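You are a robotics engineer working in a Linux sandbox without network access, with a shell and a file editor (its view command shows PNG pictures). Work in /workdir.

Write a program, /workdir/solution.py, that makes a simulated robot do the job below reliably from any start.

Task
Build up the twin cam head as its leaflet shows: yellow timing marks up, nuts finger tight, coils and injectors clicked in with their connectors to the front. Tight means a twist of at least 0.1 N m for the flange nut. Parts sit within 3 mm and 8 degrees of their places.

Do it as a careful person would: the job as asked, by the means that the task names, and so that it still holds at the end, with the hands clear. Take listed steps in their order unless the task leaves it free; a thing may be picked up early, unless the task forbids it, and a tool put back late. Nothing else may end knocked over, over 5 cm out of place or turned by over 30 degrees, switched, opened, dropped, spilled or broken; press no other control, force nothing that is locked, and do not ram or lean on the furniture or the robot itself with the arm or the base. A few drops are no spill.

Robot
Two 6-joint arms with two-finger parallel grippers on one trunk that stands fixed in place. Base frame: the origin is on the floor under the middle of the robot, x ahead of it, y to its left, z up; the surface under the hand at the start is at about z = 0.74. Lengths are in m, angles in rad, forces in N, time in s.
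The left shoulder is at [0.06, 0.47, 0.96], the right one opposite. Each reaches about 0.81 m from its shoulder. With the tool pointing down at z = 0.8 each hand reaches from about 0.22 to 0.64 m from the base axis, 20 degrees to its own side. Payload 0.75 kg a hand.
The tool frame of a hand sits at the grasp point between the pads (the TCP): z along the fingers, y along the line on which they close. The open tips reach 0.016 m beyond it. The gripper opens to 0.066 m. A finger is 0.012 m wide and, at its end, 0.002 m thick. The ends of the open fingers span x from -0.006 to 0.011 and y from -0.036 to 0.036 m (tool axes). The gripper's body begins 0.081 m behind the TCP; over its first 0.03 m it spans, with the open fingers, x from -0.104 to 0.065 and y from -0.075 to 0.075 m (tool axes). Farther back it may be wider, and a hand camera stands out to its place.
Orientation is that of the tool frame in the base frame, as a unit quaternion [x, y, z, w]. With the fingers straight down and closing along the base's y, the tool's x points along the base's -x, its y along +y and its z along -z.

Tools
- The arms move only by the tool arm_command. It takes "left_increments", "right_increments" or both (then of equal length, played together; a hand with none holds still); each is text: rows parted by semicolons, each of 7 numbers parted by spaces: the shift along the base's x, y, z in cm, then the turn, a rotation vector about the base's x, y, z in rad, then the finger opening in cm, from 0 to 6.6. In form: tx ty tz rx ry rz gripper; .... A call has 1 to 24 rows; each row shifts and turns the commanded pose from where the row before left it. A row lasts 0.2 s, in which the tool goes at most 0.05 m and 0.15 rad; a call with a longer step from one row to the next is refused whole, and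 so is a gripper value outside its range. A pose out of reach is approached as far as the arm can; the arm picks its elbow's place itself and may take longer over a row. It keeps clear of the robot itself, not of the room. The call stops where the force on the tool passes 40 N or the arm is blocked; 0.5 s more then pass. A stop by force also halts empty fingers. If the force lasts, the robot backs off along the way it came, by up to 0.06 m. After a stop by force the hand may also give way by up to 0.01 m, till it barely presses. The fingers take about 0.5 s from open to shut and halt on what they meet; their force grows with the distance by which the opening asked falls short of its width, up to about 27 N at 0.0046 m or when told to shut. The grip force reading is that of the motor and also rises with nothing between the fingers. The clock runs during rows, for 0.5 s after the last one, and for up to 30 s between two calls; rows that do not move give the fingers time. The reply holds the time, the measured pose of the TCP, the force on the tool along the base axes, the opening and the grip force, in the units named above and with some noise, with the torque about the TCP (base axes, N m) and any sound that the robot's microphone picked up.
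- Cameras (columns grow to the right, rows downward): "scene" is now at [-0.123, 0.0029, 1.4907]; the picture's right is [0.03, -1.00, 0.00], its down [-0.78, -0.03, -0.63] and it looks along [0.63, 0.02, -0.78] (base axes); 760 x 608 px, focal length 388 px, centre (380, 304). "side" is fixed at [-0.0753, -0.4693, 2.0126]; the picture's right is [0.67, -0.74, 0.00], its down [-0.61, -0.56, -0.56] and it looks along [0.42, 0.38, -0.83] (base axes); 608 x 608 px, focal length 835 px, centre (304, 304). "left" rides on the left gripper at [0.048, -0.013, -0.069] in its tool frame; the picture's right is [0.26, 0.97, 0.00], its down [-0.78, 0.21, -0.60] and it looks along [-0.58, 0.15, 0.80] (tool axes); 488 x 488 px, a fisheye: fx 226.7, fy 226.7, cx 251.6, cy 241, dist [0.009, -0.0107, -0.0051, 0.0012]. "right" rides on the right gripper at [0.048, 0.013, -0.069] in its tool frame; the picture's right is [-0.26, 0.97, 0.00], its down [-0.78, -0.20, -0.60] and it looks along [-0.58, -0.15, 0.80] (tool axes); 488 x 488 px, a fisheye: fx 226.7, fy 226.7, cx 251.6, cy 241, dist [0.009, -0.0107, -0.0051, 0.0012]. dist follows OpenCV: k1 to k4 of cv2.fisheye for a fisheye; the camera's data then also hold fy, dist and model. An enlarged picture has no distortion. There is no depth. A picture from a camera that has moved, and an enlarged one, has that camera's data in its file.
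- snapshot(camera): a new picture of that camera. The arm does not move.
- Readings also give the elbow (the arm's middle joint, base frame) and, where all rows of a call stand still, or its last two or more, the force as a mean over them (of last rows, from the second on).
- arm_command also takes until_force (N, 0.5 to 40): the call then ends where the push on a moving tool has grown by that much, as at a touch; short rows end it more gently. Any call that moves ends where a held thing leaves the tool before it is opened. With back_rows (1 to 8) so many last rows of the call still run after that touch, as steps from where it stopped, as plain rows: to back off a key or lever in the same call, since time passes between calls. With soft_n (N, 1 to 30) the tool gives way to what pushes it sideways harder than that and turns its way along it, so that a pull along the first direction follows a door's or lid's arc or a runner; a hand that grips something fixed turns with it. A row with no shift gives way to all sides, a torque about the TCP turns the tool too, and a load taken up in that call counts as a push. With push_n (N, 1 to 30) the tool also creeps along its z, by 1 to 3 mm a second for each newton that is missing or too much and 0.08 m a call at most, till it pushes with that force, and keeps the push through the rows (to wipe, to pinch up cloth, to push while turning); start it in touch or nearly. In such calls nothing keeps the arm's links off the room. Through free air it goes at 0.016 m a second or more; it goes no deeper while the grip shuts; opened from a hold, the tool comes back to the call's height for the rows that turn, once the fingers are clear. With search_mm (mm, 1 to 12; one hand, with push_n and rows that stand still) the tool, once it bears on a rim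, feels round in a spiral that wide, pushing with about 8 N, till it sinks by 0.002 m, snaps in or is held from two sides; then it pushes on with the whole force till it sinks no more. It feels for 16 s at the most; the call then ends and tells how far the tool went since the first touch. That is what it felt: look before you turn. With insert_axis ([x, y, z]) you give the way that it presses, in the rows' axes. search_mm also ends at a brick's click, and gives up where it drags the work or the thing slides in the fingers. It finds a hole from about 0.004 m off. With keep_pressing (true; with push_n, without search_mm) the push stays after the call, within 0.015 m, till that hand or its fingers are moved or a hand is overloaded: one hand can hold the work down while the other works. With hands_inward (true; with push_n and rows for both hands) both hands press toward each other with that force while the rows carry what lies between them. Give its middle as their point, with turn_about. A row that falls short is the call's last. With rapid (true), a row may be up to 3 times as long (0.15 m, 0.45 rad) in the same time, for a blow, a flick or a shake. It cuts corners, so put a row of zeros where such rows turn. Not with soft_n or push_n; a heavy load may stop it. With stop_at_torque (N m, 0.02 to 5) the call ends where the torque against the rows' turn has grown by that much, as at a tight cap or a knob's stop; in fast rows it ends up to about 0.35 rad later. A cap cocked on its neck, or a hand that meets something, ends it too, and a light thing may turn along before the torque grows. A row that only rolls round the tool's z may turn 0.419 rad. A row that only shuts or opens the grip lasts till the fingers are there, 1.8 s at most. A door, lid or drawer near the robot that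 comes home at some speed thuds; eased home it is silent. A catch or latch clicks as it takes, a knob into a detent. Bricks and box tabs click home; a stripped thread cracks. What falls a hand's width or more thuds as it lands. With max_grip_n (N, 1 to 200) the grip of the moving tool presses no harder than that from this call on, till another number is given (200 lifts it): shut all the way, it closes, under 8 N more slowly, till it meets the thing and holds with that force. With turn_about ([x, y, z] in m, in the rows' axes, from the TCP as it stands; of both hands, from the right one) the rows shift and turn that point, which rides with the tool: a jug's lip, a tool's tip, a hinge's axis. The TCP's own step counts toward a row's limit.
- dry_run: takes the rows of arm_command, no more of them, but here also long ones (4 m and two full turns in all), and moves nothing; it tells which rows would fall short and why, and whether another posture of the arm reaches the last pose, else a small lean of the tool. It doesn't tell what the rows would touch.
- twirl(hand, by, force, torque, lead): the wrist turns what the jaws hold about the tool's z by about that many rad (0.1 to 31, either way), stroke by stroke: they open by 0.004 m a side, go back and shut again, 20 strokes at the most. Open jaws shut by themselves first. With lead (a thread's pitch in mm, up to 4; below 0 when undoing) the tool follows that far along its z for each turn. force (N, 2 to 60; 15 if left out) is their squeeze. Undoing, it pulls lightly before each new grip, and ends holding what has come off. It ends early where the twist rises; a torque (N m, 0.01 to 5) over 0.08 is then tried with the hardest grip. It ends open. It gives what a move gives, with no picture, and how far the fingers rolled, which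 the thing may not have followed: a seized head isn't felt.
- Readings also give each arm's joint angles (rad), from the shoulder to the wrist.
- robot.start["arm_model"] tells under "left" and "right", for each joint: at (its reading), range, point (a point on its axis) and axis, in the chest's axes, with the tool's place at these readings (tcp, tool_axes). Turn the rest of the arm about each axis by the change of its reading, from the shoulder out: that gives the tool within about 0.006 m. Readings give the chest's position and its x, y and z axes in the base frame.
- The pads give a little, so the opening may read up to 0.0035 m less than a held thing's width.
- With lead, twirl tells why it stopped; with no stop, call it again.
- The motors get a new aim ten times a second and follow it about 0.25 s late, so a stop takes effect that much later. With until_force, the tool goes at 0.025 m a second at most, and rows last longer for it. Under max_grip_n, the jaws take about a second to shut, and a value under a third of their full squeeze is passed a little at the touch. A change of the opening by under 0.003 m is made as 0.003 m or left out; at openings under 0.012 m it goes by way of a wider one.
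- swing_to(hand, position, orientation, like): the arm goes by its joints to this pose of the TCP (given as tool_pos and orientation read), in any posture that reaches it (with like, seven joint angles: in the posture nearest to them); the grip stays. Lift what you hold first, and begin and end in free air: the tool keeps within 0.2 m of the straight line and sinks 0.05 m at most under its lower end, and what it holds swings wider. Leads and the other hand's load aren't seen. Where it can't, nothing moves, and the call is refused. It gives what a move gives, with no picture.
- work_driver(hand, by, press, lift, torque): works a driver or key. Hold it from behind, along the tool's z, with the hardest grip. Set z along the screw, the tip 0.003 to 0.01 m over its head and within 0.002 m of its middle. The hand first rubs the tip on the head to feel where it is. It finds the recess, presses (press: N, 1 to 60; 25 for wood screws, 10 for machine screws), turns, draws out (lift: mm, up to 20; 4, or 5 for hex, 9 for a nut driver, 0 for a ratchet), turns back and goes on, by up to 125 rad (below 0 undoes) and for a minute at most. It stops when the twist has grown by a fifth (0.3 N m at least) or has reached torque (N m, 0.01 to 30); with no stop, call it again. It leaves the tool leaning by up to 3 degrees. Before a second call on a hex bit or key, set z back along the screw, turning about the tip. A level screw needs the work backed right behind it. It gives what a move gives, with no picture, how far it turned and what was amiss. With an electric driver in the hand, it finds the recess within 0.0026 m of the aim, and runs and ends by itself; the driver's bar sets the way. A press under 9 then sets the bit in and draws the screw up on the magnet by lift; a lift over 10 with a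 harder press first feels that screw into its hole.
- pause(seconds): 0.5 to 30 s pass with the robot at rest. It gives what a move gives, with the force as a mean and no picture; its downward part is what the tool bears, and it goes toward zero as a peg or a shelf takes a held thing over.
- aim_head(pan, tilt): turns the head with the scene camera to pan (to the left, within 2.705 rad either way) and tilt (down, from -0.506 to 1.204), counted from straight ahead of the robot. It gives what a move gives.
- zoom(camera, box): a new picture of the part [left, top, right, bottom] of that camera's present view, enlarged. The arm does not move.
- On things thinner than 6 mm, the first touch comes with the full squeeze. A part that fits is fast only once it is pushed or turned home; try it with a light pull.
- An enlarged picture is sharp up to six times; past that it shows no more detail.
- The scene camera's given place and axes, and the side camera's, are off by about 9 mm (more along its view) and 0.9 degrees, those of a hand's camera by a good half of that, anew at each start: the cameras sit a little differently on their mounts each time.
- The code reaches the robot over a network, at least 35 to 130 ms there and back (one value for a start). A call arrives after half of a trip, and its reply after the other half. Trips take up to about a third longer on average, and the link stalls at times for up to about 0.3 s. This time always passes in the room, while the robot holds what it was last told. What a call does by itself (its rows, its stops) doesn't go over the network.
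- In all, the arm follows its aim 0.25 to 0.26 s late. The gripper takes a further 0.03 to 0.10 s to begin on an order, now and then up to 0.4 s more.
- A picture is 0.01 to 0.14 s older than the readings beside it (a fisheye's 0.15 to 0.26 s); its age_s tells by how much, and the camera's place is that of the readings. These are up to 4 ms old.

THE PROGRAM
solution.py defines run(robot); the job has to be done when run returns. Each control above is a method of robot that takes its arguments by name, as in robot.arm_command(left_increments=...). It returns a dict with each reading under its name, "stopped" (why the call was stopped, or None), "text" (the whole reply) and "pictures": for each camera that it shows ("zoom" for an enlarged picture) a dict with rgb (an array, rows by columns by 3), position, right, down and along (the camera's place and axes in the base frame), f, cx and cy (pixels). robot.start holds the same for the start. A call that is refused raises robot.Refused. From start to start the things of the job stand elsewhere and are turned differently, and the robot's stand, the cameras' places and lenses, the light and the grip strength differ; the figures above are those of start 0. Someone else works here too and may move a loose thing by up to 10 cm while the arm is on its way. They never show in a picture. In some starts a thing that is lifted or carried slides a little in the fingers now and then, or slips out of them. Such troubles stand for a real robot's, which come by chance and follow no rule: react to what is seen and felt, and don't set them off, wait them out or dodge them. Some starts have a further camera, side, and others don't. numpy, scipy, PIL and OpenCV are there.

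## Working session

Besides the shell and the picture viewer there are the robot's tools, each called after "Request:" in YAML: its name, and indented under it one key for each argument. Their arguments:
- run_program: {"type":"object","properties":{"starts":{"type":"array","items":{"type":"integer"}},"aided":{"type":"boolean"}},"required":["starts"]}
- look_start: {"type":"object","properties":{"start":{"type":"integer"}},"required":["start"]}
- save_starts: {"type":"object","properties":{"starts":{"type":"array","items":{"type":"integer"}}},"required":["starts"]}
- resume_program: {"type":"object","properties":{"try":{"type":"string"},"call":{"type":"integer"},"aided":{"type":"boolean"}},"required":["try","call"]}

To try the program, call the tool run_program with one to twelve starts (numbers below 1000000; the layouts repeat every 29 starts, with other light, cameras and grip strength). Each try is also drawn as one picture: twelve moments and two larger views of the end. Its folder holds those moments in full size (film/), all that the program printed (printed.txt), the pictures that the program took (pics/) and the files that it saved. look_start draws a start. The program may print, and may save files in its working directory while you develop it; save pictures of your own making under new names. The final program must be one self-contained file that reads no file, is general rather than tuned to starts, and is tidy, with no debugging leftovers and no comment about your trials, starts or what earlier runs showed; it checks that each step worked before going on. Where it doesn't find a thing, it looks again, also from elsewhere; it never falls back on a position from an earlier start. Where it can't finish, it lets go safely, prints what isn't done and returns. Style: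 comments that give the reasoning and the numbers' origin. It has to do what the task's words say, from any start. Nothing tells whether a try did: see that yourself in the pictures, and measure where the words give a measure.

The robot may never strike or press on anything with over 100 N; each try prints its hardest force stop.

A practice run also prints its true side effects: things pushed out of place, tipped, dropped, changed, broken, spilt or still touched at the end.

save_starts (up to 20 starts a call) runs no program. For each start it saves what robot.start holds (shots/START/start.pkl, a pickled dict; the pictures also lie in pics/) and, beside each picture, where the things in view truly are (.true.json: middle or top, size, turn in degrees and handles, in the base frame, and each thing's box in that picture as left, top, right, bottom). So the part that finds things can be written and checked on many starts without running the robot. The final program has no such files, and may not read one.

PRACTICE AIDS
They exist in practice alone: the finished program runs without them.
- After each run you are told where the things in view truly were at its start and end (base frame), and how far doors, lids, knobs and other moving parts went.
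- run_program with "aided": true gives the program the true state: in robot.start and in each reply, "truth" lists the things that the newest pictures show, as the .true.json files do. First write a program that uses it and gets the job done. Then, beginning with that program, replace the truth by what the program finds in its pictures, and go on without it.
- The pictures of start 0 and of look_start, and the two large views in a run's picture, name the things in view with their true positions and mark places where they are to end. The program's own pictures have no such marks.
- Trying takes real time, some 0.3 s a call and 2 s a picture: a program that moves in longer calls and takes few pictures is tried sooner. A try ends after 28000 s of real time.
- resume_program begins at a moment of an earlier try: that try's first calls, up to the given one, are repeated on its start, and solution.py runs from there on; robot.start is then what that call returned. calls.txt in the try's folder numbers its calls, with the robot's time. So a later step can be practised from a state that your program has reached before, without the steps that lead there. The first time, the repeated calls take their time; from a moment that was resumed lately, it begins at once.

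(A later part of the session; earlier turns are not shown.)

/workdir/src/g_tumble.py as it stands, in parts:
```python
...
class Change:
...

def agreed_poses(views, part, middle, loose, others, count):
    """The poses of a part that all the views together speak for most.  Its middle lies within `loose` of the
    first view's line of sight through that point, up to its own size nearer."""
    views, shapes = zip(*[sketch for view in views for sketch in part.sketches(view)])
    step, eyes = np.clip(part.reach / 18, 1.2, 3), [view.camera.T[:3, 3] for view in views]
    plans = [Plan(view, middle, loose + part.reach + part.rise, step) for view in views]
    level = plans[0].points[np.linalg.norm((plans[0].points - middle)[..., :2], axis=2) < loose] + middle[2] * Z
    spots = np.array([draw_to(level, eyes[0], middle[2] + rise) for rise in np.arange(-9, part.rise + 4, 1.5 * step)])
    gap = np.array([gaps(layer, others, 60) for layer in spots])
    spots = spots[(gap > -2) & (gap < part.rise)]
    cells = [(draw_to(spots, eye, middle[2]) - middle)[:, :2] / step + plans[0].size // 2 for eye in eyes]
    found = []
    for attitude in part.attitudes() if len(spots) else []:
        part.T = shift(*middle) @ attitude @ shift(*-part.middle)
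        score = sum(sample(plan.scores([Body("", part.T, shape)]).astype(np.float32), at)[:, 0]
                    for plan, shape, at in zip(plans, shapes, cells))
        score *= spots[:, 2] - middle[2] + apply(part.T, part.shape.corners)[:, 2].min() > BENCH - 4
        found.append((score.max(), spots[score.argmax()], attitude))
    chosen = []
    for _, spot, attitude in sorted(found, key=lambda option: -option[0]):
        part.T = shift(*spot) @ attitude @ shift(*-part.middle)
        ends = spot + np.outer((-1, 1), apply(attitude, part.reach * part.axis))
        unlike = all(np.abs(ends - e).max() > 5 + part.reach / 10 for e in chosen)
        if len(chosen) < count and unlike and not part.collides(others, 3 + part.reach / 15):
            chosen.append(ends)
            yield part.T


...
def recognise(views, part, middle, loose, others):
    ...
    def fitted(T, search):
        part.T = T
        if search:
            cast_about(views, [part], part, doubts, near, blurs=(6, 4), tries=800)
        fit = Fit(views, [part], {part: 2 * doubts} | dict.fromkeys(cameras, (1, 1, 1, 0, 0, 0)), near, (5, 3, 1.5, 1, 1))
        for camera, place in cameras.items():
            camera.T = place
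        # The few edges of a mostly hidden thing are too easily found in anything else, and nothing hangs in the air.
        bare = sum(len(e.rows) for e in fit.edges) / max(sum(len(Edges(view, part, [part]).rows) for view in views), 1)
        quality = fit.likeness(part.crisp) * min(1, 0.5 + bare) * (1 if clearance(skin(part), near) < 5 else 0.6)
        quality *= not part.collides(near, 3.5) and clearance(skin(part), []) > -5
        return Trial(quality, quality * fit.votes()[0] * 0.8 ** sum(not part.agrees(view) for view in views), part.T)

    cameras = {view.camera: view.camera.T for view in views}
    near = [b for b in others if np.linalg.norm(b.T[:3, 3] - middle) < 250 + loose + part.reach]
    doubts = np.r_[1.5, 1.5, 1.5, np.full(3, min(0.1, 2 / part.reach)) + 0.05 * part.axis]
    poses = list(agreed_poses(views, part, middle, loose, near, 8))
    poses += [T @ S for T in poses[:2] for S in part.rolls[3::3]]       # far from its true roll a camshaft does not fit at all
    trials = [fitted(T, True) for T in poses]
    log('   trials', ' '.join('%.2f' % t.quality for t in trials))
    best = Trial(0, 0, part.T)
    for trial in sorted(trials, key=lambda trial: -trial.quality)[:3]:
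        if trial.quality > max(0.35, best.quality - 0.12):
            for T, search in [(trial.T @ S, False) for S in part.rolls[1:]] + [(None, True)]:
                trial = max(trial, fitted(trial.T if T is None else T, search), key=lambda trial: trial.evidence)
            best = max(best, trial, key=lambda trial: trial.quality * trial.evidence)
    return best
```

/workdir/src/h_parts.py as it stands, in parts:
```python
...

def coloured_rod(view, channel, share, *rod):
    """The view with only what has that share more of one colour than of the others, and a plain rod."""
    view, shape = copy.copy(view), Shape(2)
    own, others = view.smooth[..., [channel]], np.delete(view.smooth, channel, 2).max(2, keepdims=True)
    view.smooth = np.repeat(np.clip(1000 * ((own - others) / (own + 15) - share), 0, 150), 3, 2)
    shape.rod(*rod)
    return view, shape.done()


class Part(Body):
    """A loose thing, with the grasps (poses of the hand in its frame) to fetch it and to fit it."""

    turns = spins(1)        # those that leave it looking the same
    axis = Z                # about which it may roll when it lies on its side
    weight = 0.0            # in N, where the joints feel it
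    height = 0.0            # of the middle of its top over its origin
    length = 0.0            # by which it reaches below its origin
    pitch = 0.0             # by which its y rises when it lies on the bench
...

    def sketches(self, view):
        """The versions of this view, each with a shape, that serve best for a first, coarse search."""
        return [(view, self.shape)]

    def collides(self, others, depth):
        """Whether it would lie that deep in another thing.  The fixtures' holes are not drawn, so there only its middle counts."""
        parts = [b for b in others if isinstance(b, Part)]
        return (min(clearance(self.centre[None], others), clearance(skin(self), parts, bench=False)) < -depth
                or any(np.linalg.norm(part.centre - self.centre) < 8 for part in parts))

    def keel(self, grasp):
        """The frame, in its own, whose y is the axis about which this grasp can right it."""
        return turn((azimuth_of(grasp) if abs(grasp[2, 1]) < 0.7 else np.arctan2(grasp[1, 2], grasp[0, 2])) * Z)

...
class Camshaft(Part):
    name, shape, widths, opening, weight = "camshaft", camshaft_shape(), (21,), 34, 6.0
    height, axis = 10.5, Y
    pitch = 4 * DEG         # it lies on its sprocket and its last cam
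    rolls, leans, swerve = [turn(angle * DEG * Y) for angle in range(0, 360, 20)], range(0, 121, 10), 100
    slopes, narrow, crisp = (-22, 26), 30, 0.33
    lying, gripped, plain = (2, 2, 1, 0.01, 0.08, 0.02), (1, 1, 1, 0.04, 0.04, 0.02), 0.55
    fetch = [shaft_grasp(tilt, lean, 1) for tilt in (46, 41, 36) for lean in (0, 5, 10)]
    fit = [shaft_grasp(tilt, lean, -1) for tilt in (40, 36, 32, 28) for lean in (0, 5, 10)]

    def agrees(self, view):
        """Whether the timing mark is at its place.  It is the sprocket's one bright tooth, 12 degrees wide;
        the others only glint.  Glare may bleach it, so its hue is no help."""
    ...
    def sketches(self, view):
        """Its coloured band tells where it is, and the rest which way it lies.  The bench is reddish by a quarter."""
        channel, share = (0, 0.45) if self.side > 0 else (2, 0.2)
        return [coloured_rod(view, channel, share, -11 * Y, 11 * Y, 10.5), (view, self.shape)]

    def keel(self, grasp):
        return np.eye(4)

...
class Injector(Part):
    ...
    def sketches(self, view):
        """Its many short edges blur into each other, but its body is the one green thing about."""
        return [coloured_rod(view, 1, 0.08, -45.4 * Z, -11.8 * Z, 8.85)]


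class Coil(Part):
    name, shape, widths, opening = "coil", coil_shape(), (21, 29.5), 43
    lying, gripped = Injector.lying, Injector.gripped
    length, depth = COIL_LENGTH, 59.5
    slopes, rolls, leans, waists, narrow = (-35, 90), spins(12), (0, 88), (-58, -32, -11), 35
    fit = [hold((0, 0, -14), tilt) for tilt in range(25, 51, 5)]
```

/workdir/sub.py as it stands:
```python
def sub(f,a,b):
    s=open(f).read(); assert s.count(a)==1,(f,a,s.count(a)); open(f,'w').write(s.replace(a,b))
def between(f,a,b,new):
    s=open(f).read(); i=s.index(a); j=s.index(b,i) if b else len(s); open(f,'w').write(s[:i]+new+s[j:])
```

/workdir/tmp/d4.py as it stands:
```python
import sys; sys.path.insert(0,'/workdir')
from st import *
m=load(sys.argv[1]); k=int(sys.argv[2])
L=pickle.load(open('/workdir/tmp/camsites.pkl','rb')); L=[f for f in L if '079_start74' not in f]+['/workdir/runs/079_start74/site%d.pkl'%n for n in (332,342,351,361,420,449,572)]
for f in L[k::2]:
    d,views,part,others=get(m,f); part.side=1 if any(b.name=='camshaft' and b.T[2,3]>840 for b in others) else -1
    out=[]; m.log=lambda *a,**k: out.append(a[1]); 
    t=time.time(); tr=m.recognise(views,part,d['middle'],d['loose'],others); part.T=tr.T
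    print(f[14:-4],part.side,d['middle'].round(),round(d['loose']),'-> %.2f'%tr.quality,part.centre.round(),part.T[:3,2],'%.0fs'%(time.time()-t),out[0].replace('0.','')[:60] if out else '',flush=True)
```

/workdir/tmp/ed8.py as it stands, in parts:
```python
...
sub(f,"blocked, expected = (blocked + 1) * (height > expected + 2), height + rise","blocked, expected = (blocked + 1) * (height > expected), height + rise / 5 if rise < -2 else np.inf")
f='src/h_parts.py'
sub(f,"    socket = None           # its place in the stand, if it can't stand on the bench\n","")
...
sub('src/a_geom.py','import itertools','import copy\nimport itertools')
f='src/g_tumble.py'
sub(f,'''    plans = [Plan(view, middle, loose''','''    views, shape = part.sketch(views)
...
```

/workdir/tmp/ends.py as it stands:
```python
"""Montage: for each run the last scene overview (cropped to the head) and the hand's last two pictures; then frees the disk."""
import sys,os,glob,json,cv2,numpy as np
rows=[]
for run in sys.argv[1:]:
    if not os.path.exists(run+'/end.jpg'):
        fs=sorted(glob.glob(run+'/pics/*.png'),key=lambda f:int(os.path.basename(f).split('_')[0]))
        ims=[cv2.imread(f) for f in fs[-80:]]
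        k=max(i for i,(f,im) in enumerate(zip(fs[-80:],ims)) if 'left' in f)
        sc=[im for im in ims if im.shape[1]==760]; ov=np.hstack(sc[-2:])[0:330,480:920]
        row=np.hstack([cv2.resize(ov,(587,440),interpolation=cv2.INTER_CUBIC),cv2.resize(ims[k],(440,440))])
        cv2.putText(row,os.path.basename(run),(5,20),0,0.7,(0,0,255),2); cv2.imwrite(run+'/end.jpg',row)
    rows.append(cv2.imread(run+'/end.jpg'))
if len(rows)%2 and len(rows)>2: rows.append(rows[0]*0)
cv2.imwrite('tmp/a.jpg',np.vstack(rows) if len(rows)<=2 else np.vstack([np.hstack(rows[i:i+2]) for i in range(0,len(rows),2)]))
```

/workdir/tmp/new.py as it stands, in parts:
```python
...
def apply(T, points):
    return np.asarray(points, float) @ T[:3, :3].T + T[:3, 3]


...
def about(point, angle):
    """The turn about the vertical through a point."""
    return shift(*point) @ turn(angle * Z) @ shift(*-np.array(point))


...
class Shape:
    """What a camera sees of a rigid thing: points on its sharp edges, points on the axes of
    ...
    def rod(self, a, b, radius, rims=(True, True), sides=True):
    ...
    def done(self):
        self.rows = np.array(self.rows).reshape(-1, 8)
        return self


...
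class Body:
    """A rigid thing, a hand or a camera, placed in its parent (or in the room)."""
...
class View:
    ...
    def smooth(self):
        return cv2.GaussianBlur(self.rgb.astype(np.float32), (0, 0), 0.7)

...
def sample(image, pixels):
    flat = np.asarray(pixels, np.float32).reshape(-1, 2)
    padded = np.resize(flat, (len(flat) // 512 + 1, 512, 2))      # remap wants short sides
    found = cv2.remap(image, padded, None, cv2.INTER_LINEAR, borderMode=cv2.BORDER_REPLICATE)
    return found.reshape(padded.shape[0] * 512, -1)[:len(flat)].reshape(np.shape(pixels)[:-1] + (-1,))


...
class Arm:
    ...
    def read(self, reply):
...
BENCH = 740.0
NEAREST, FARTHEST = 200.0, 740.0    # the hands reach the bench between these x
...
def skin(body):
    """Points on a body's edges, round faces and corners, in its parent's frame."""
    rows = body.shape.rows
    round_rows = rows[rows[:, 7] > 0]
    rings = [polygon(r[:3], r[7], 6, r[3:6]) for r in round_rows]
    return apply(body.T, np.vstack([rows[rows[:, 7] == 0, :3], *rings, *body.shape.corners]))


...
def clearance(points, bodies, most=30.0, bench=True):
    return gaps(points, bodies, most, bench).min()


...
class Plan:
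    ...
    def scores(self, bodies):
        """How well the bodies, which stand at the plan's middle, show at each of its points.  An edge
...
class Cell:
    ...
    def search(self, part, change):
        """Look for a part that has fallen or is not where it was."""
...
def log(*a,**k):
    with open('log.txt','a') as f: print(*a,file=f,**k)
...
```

View /workdir/tmp/b.jpg

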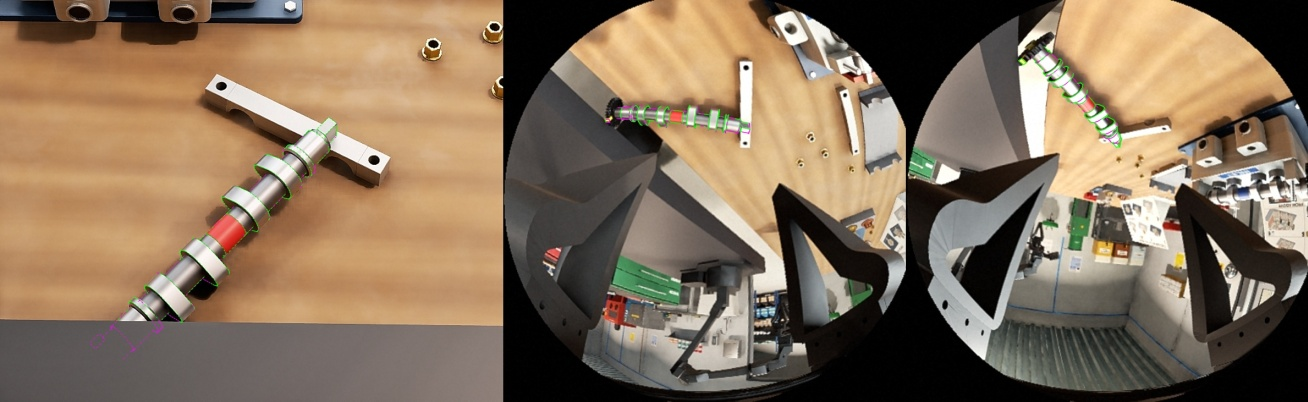

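```bash
cd /workdir && python3 - <<'E'
from sub import *
f='src/g_tumble.py'
sub(f,"    views, shapes = zip(*[sketch","    views, shapes, weights = zip(*[sketch")
sub(f,'''        score = sum(sample(plan.scores([Body("", part.T, shape)]).astype(np.float32), at)[:, 0]
                    for plan, shape, at in zip(plans, shapes, cells))
''','''        score = sum(weight * sample(plan.scores([Body("", part.T, shape)]).astype(np.float32), at)[:, 0]
                    for plan, shape, weight, at in zip(plans, shapes, weights, cells))
''')
f='src/h_parts.py'
between(f,'def coloured_rod','class Part(Body):','''def tinted(view, channel, rivals, share):
    """The view with only what has that share more of one colour than of its rivals."""
    view, own = copy.copy(view), view.smooth[..., [channel]]
    excess = (own - view.smooth[..., rivals].max(2, keepdims=True)) / (own + 15)
    view.smooth = np.repeat(np.clip(1000 * (excess - share), 0, 150), 3, 2)
    return view


def rods(*sizes):
    shape = Shape(2)
    for size in sizes:
        shape.rod(*size)
    return shape.done()


''')
sub(f,'''"""The versions of this view, each with a shape, that serve best for a first, coarse search."""
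        return [(view, self.shape)]''','''"""The versions of this view that serve best for a first, coarse search, each with a shape and a weight."""
        return [(view, self.shape, 1)]''')
sub(f,"[coloured_rod(view, 1, 0.08, -45.4 * Z, -11.8 * Z, 8.85)]","[(tinted(view, 1, [0, 2], 0.08), rods((-45.4 * Z, -11.8 * Z, 8.85)), 1)]")
between(f,'        """Its coloured band tells','    def keel(self, grasp):\n        return np.eye(4)','''        """Its cams look different at each roll, but not its band or its outline against the bench, which is reddish."""
        band = tinted(view, 0, [1, 2], 0.45) if self.side > 0 else tinted(view, 2, [0, 1], 0.2)
        return [(view, self.shape, 1), (band, rods((-11 * Y, 11 * Y, 10.5)), 0.5),
                (tinted(view, 0, [2], 0.15), rods((-120 * Y, 118 * Y, 12), (118 * Y, 126 * Y, 28)), 1)]

''')
sub(f,"range(0, 121, 10), 100","range(0, 121, 10), 150")
E
cat src/[a-y]_*.py exp/base.py exp/full.py logwrap.py > tmp/new.py
python3 - <<'E'
s=open('/workdir/tmp/d4.py').read()
s=s.replace("for n in (332,342,351,361,420,449,572)]","for n in (342,361,420,449,572)]+['/workdir/runs/079_start74//site%d.pkl'%n for n in (351,429,361)]")
s=s.replace("    out=[];","    if '//' in f: part.side=1; others=[b for b in others if b.name!='camshaft']; d['loose']=max(d['loose'],75)\n    out=[];")
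open('/workdir/tmp/d4.py','w').write(s)
E
(OMP_NUM_THREADS=1 python3 tmp/d4.py /workdir/tmp/new.py 0 > tmp/o1.txt 2>&1 &  OMP_NUM_THREADS=1 python3 tmp/d4.py /workdir/tmp/new.py 1 > tmp/o2.txt 2>&1; wait); sort tmp/o1.txt tmp/o2.txt | sed 's/\[[^]]*\]//'
```

```text
076_start16/site541 -1  69 -> 0.80 [410.  -4. 766.] [-0.65  0.1   0.75] 32s 69 09 17 22 00 00 05 00 00 69 62 68 76 07 08 11 11 10
076_start16/site610 -1  73 -> 0.80 [370. 345. 766.] [-0.64 -0.06  0.76] 28s 57 01 35 13 13 00 00 00 39 56 47 47 76 02 00 03 00 00
076_start24/site404 1  51 -> 0.78 [344. -41. 766.] [-0.54  0.09  0.84] 29s 67 09 30 12 06 38 20 00 00 00 59 68 71 00 00 00 00 19
076_start25/site411 1  56 -> 0.74 [284.  64. 767.] [0.35 0.05 0.94] 29s 71 00 11 66 71 02 00 05 67 64 63 61 63 00 00 00 00 00
076_start26/site504 1  58 -> 0.80 [285.  21. 767.] [ 0.45 -0.07  0.89] 29s 73 65 00 14 71 22 00 00 75 00 69 74 69 65 57 63 66 52
078_start105/site424 1  56 -> 0.79 [309.   9. 767.] [ 0.3  -0.07  0.95] 29s 74 67 05 73 04 00 17 01 72 00 70 69 66 63 00 60 63 54
078_start44/site1401 1  58 -> 0.82 [285.  23. 766.] [0.34 0.05 0.94] 27s 65 10 10 00 00 00 68 70 70 00 62 59 59 10 07 06 04 03
078_start50/site381 -1  59 -> 0.78 [406. -14. 754.] [-0.48  0.07 -0.88] 30s 68 60 19 00 08 30 25 04 00 63 77 71 61 66 42 66 63 41
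078_start50/site417 -1  74 -> 0.82 [398. 340. 766.] [-0.56 -0.04  0.83] 29s 64 14 00 37 00 00 00 03 00 45 51 47 69 06 08 14 13 71
078_start53/site427 1  56 -> 0.80 [283.   2. 767.] [0.33 0.05 0.94] 29s 72 11 02 03 75 72 00 11 69 50 61 49 49 00 09 08 03 06
078_start55/site1037 1  59 -> 0.84 [298.  42. 767.] [ 0.22 -0.07  0.97] 31s 84 06 82 14 53 01 00 01 76 00 74 73 72 27 30 29 02 33
078_start55/site796 -1  48 -> 0.84 [ 465. -181.  754.] [-0.28  0.03 -0.96] 29s 67 00 00 39 00 02 03 01 53 54 83 73 43 00 00 00 00 00
078_start55/site906 -1  38 -> 0.76 [306.  39. 764.] [-0.65  0.51  0.56] 26s 39 00 19 01 00 00 00 00 00 58 41 61 76 00 00 00 00 00
078_start55/site925 -1  49 -> 0.80 [341.  93. 753.] [ 0.42 -0.19 -0.89] 28s 53 00 45 07 03 50 00 00 00 71 74 00 00 00 00 00 00 00
078_start55/site963 -1  77 -> 0.82 [373. 337. 766.] [0.53 0.11 0.84] 35s 71 27 00 14 71 36 00 01 81 00 67 71 66 00 00 28 35 26
078_start83/site438 1  35 -> 0.00 [287.  35. 768.] [-0.67 -0.6   0.44] 24s 00 00 00 00 00 00 00 00 00 00 00 00 00 00 00 00 00 00
079_start73/site426 1  55 -> 0.78 [285. -78. 768.] [ 0.44 -0.07  0.89] 30s 73 06 71 02 10 03 00 00 71 52 62 53 43 33 10 00 00 10
079_start74//site351 1  75 -> 0.00 [ 503. -213.  800.] [-0.91 -0.17  0.37] 28s 00 00 11 00 00 00 00 00 00 00 00 00 00 00 00 00 00 00
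079_start74//site361 1  140 -> 0.80 [ 494. -193.  756.] [-0.71 -0.07 -0.7 ] 40s 27 00 00 20 00 02 00 00 35 00 50 78 24 00 00 00 00 00
079_start74//site429 1  75 -> 0.82 [ 673. -195.  780.] [-0.01  0.    1.  ] 32s 00 76 00 00 00 00 00 00 00 00 00 00 00 08 05 04 05 07
079_start74/site342 -1  70 -> 0.81 [ 493. -194.  756.] [-0.73 -0.08 -0.68] 31s 38 30 00 00 00 00 00 00 46 32 68 83 31 26 01 38 81 01
079_start74/site361 -1  140 -> 0.80 [ 494. -193.  756.] [-0.71 -0.07 -0.7 ] 45s 27 24 09 00 00 00 00 00 35 00 50 78 24 30 01 29 74 02
079_start74/site420 -1  70 -> 0.84 [ 493. -193.  756.] [-0.71 -0.07 -0.7 ] 33s 38 30 00 00 00 00 00 00 44 00 51 82 30 33 01 37 79 00
079_start74/site449 -1  140 -> 0.78 [ 494. -194.  756.] [-0.71 -0.07 -0.7 ] 45s 27 22 07 00 00 00 00 00 35 00 43 79 08 26 01 27 76 02
079_start74/site572 -1  70 -> 0.85 [ 494. -193.  756.] [-0.72 -0.07 -0.69] 34s 44 00 00 00 00 00 00 01 50 00 62 83 35 12 01 40 84 02
```

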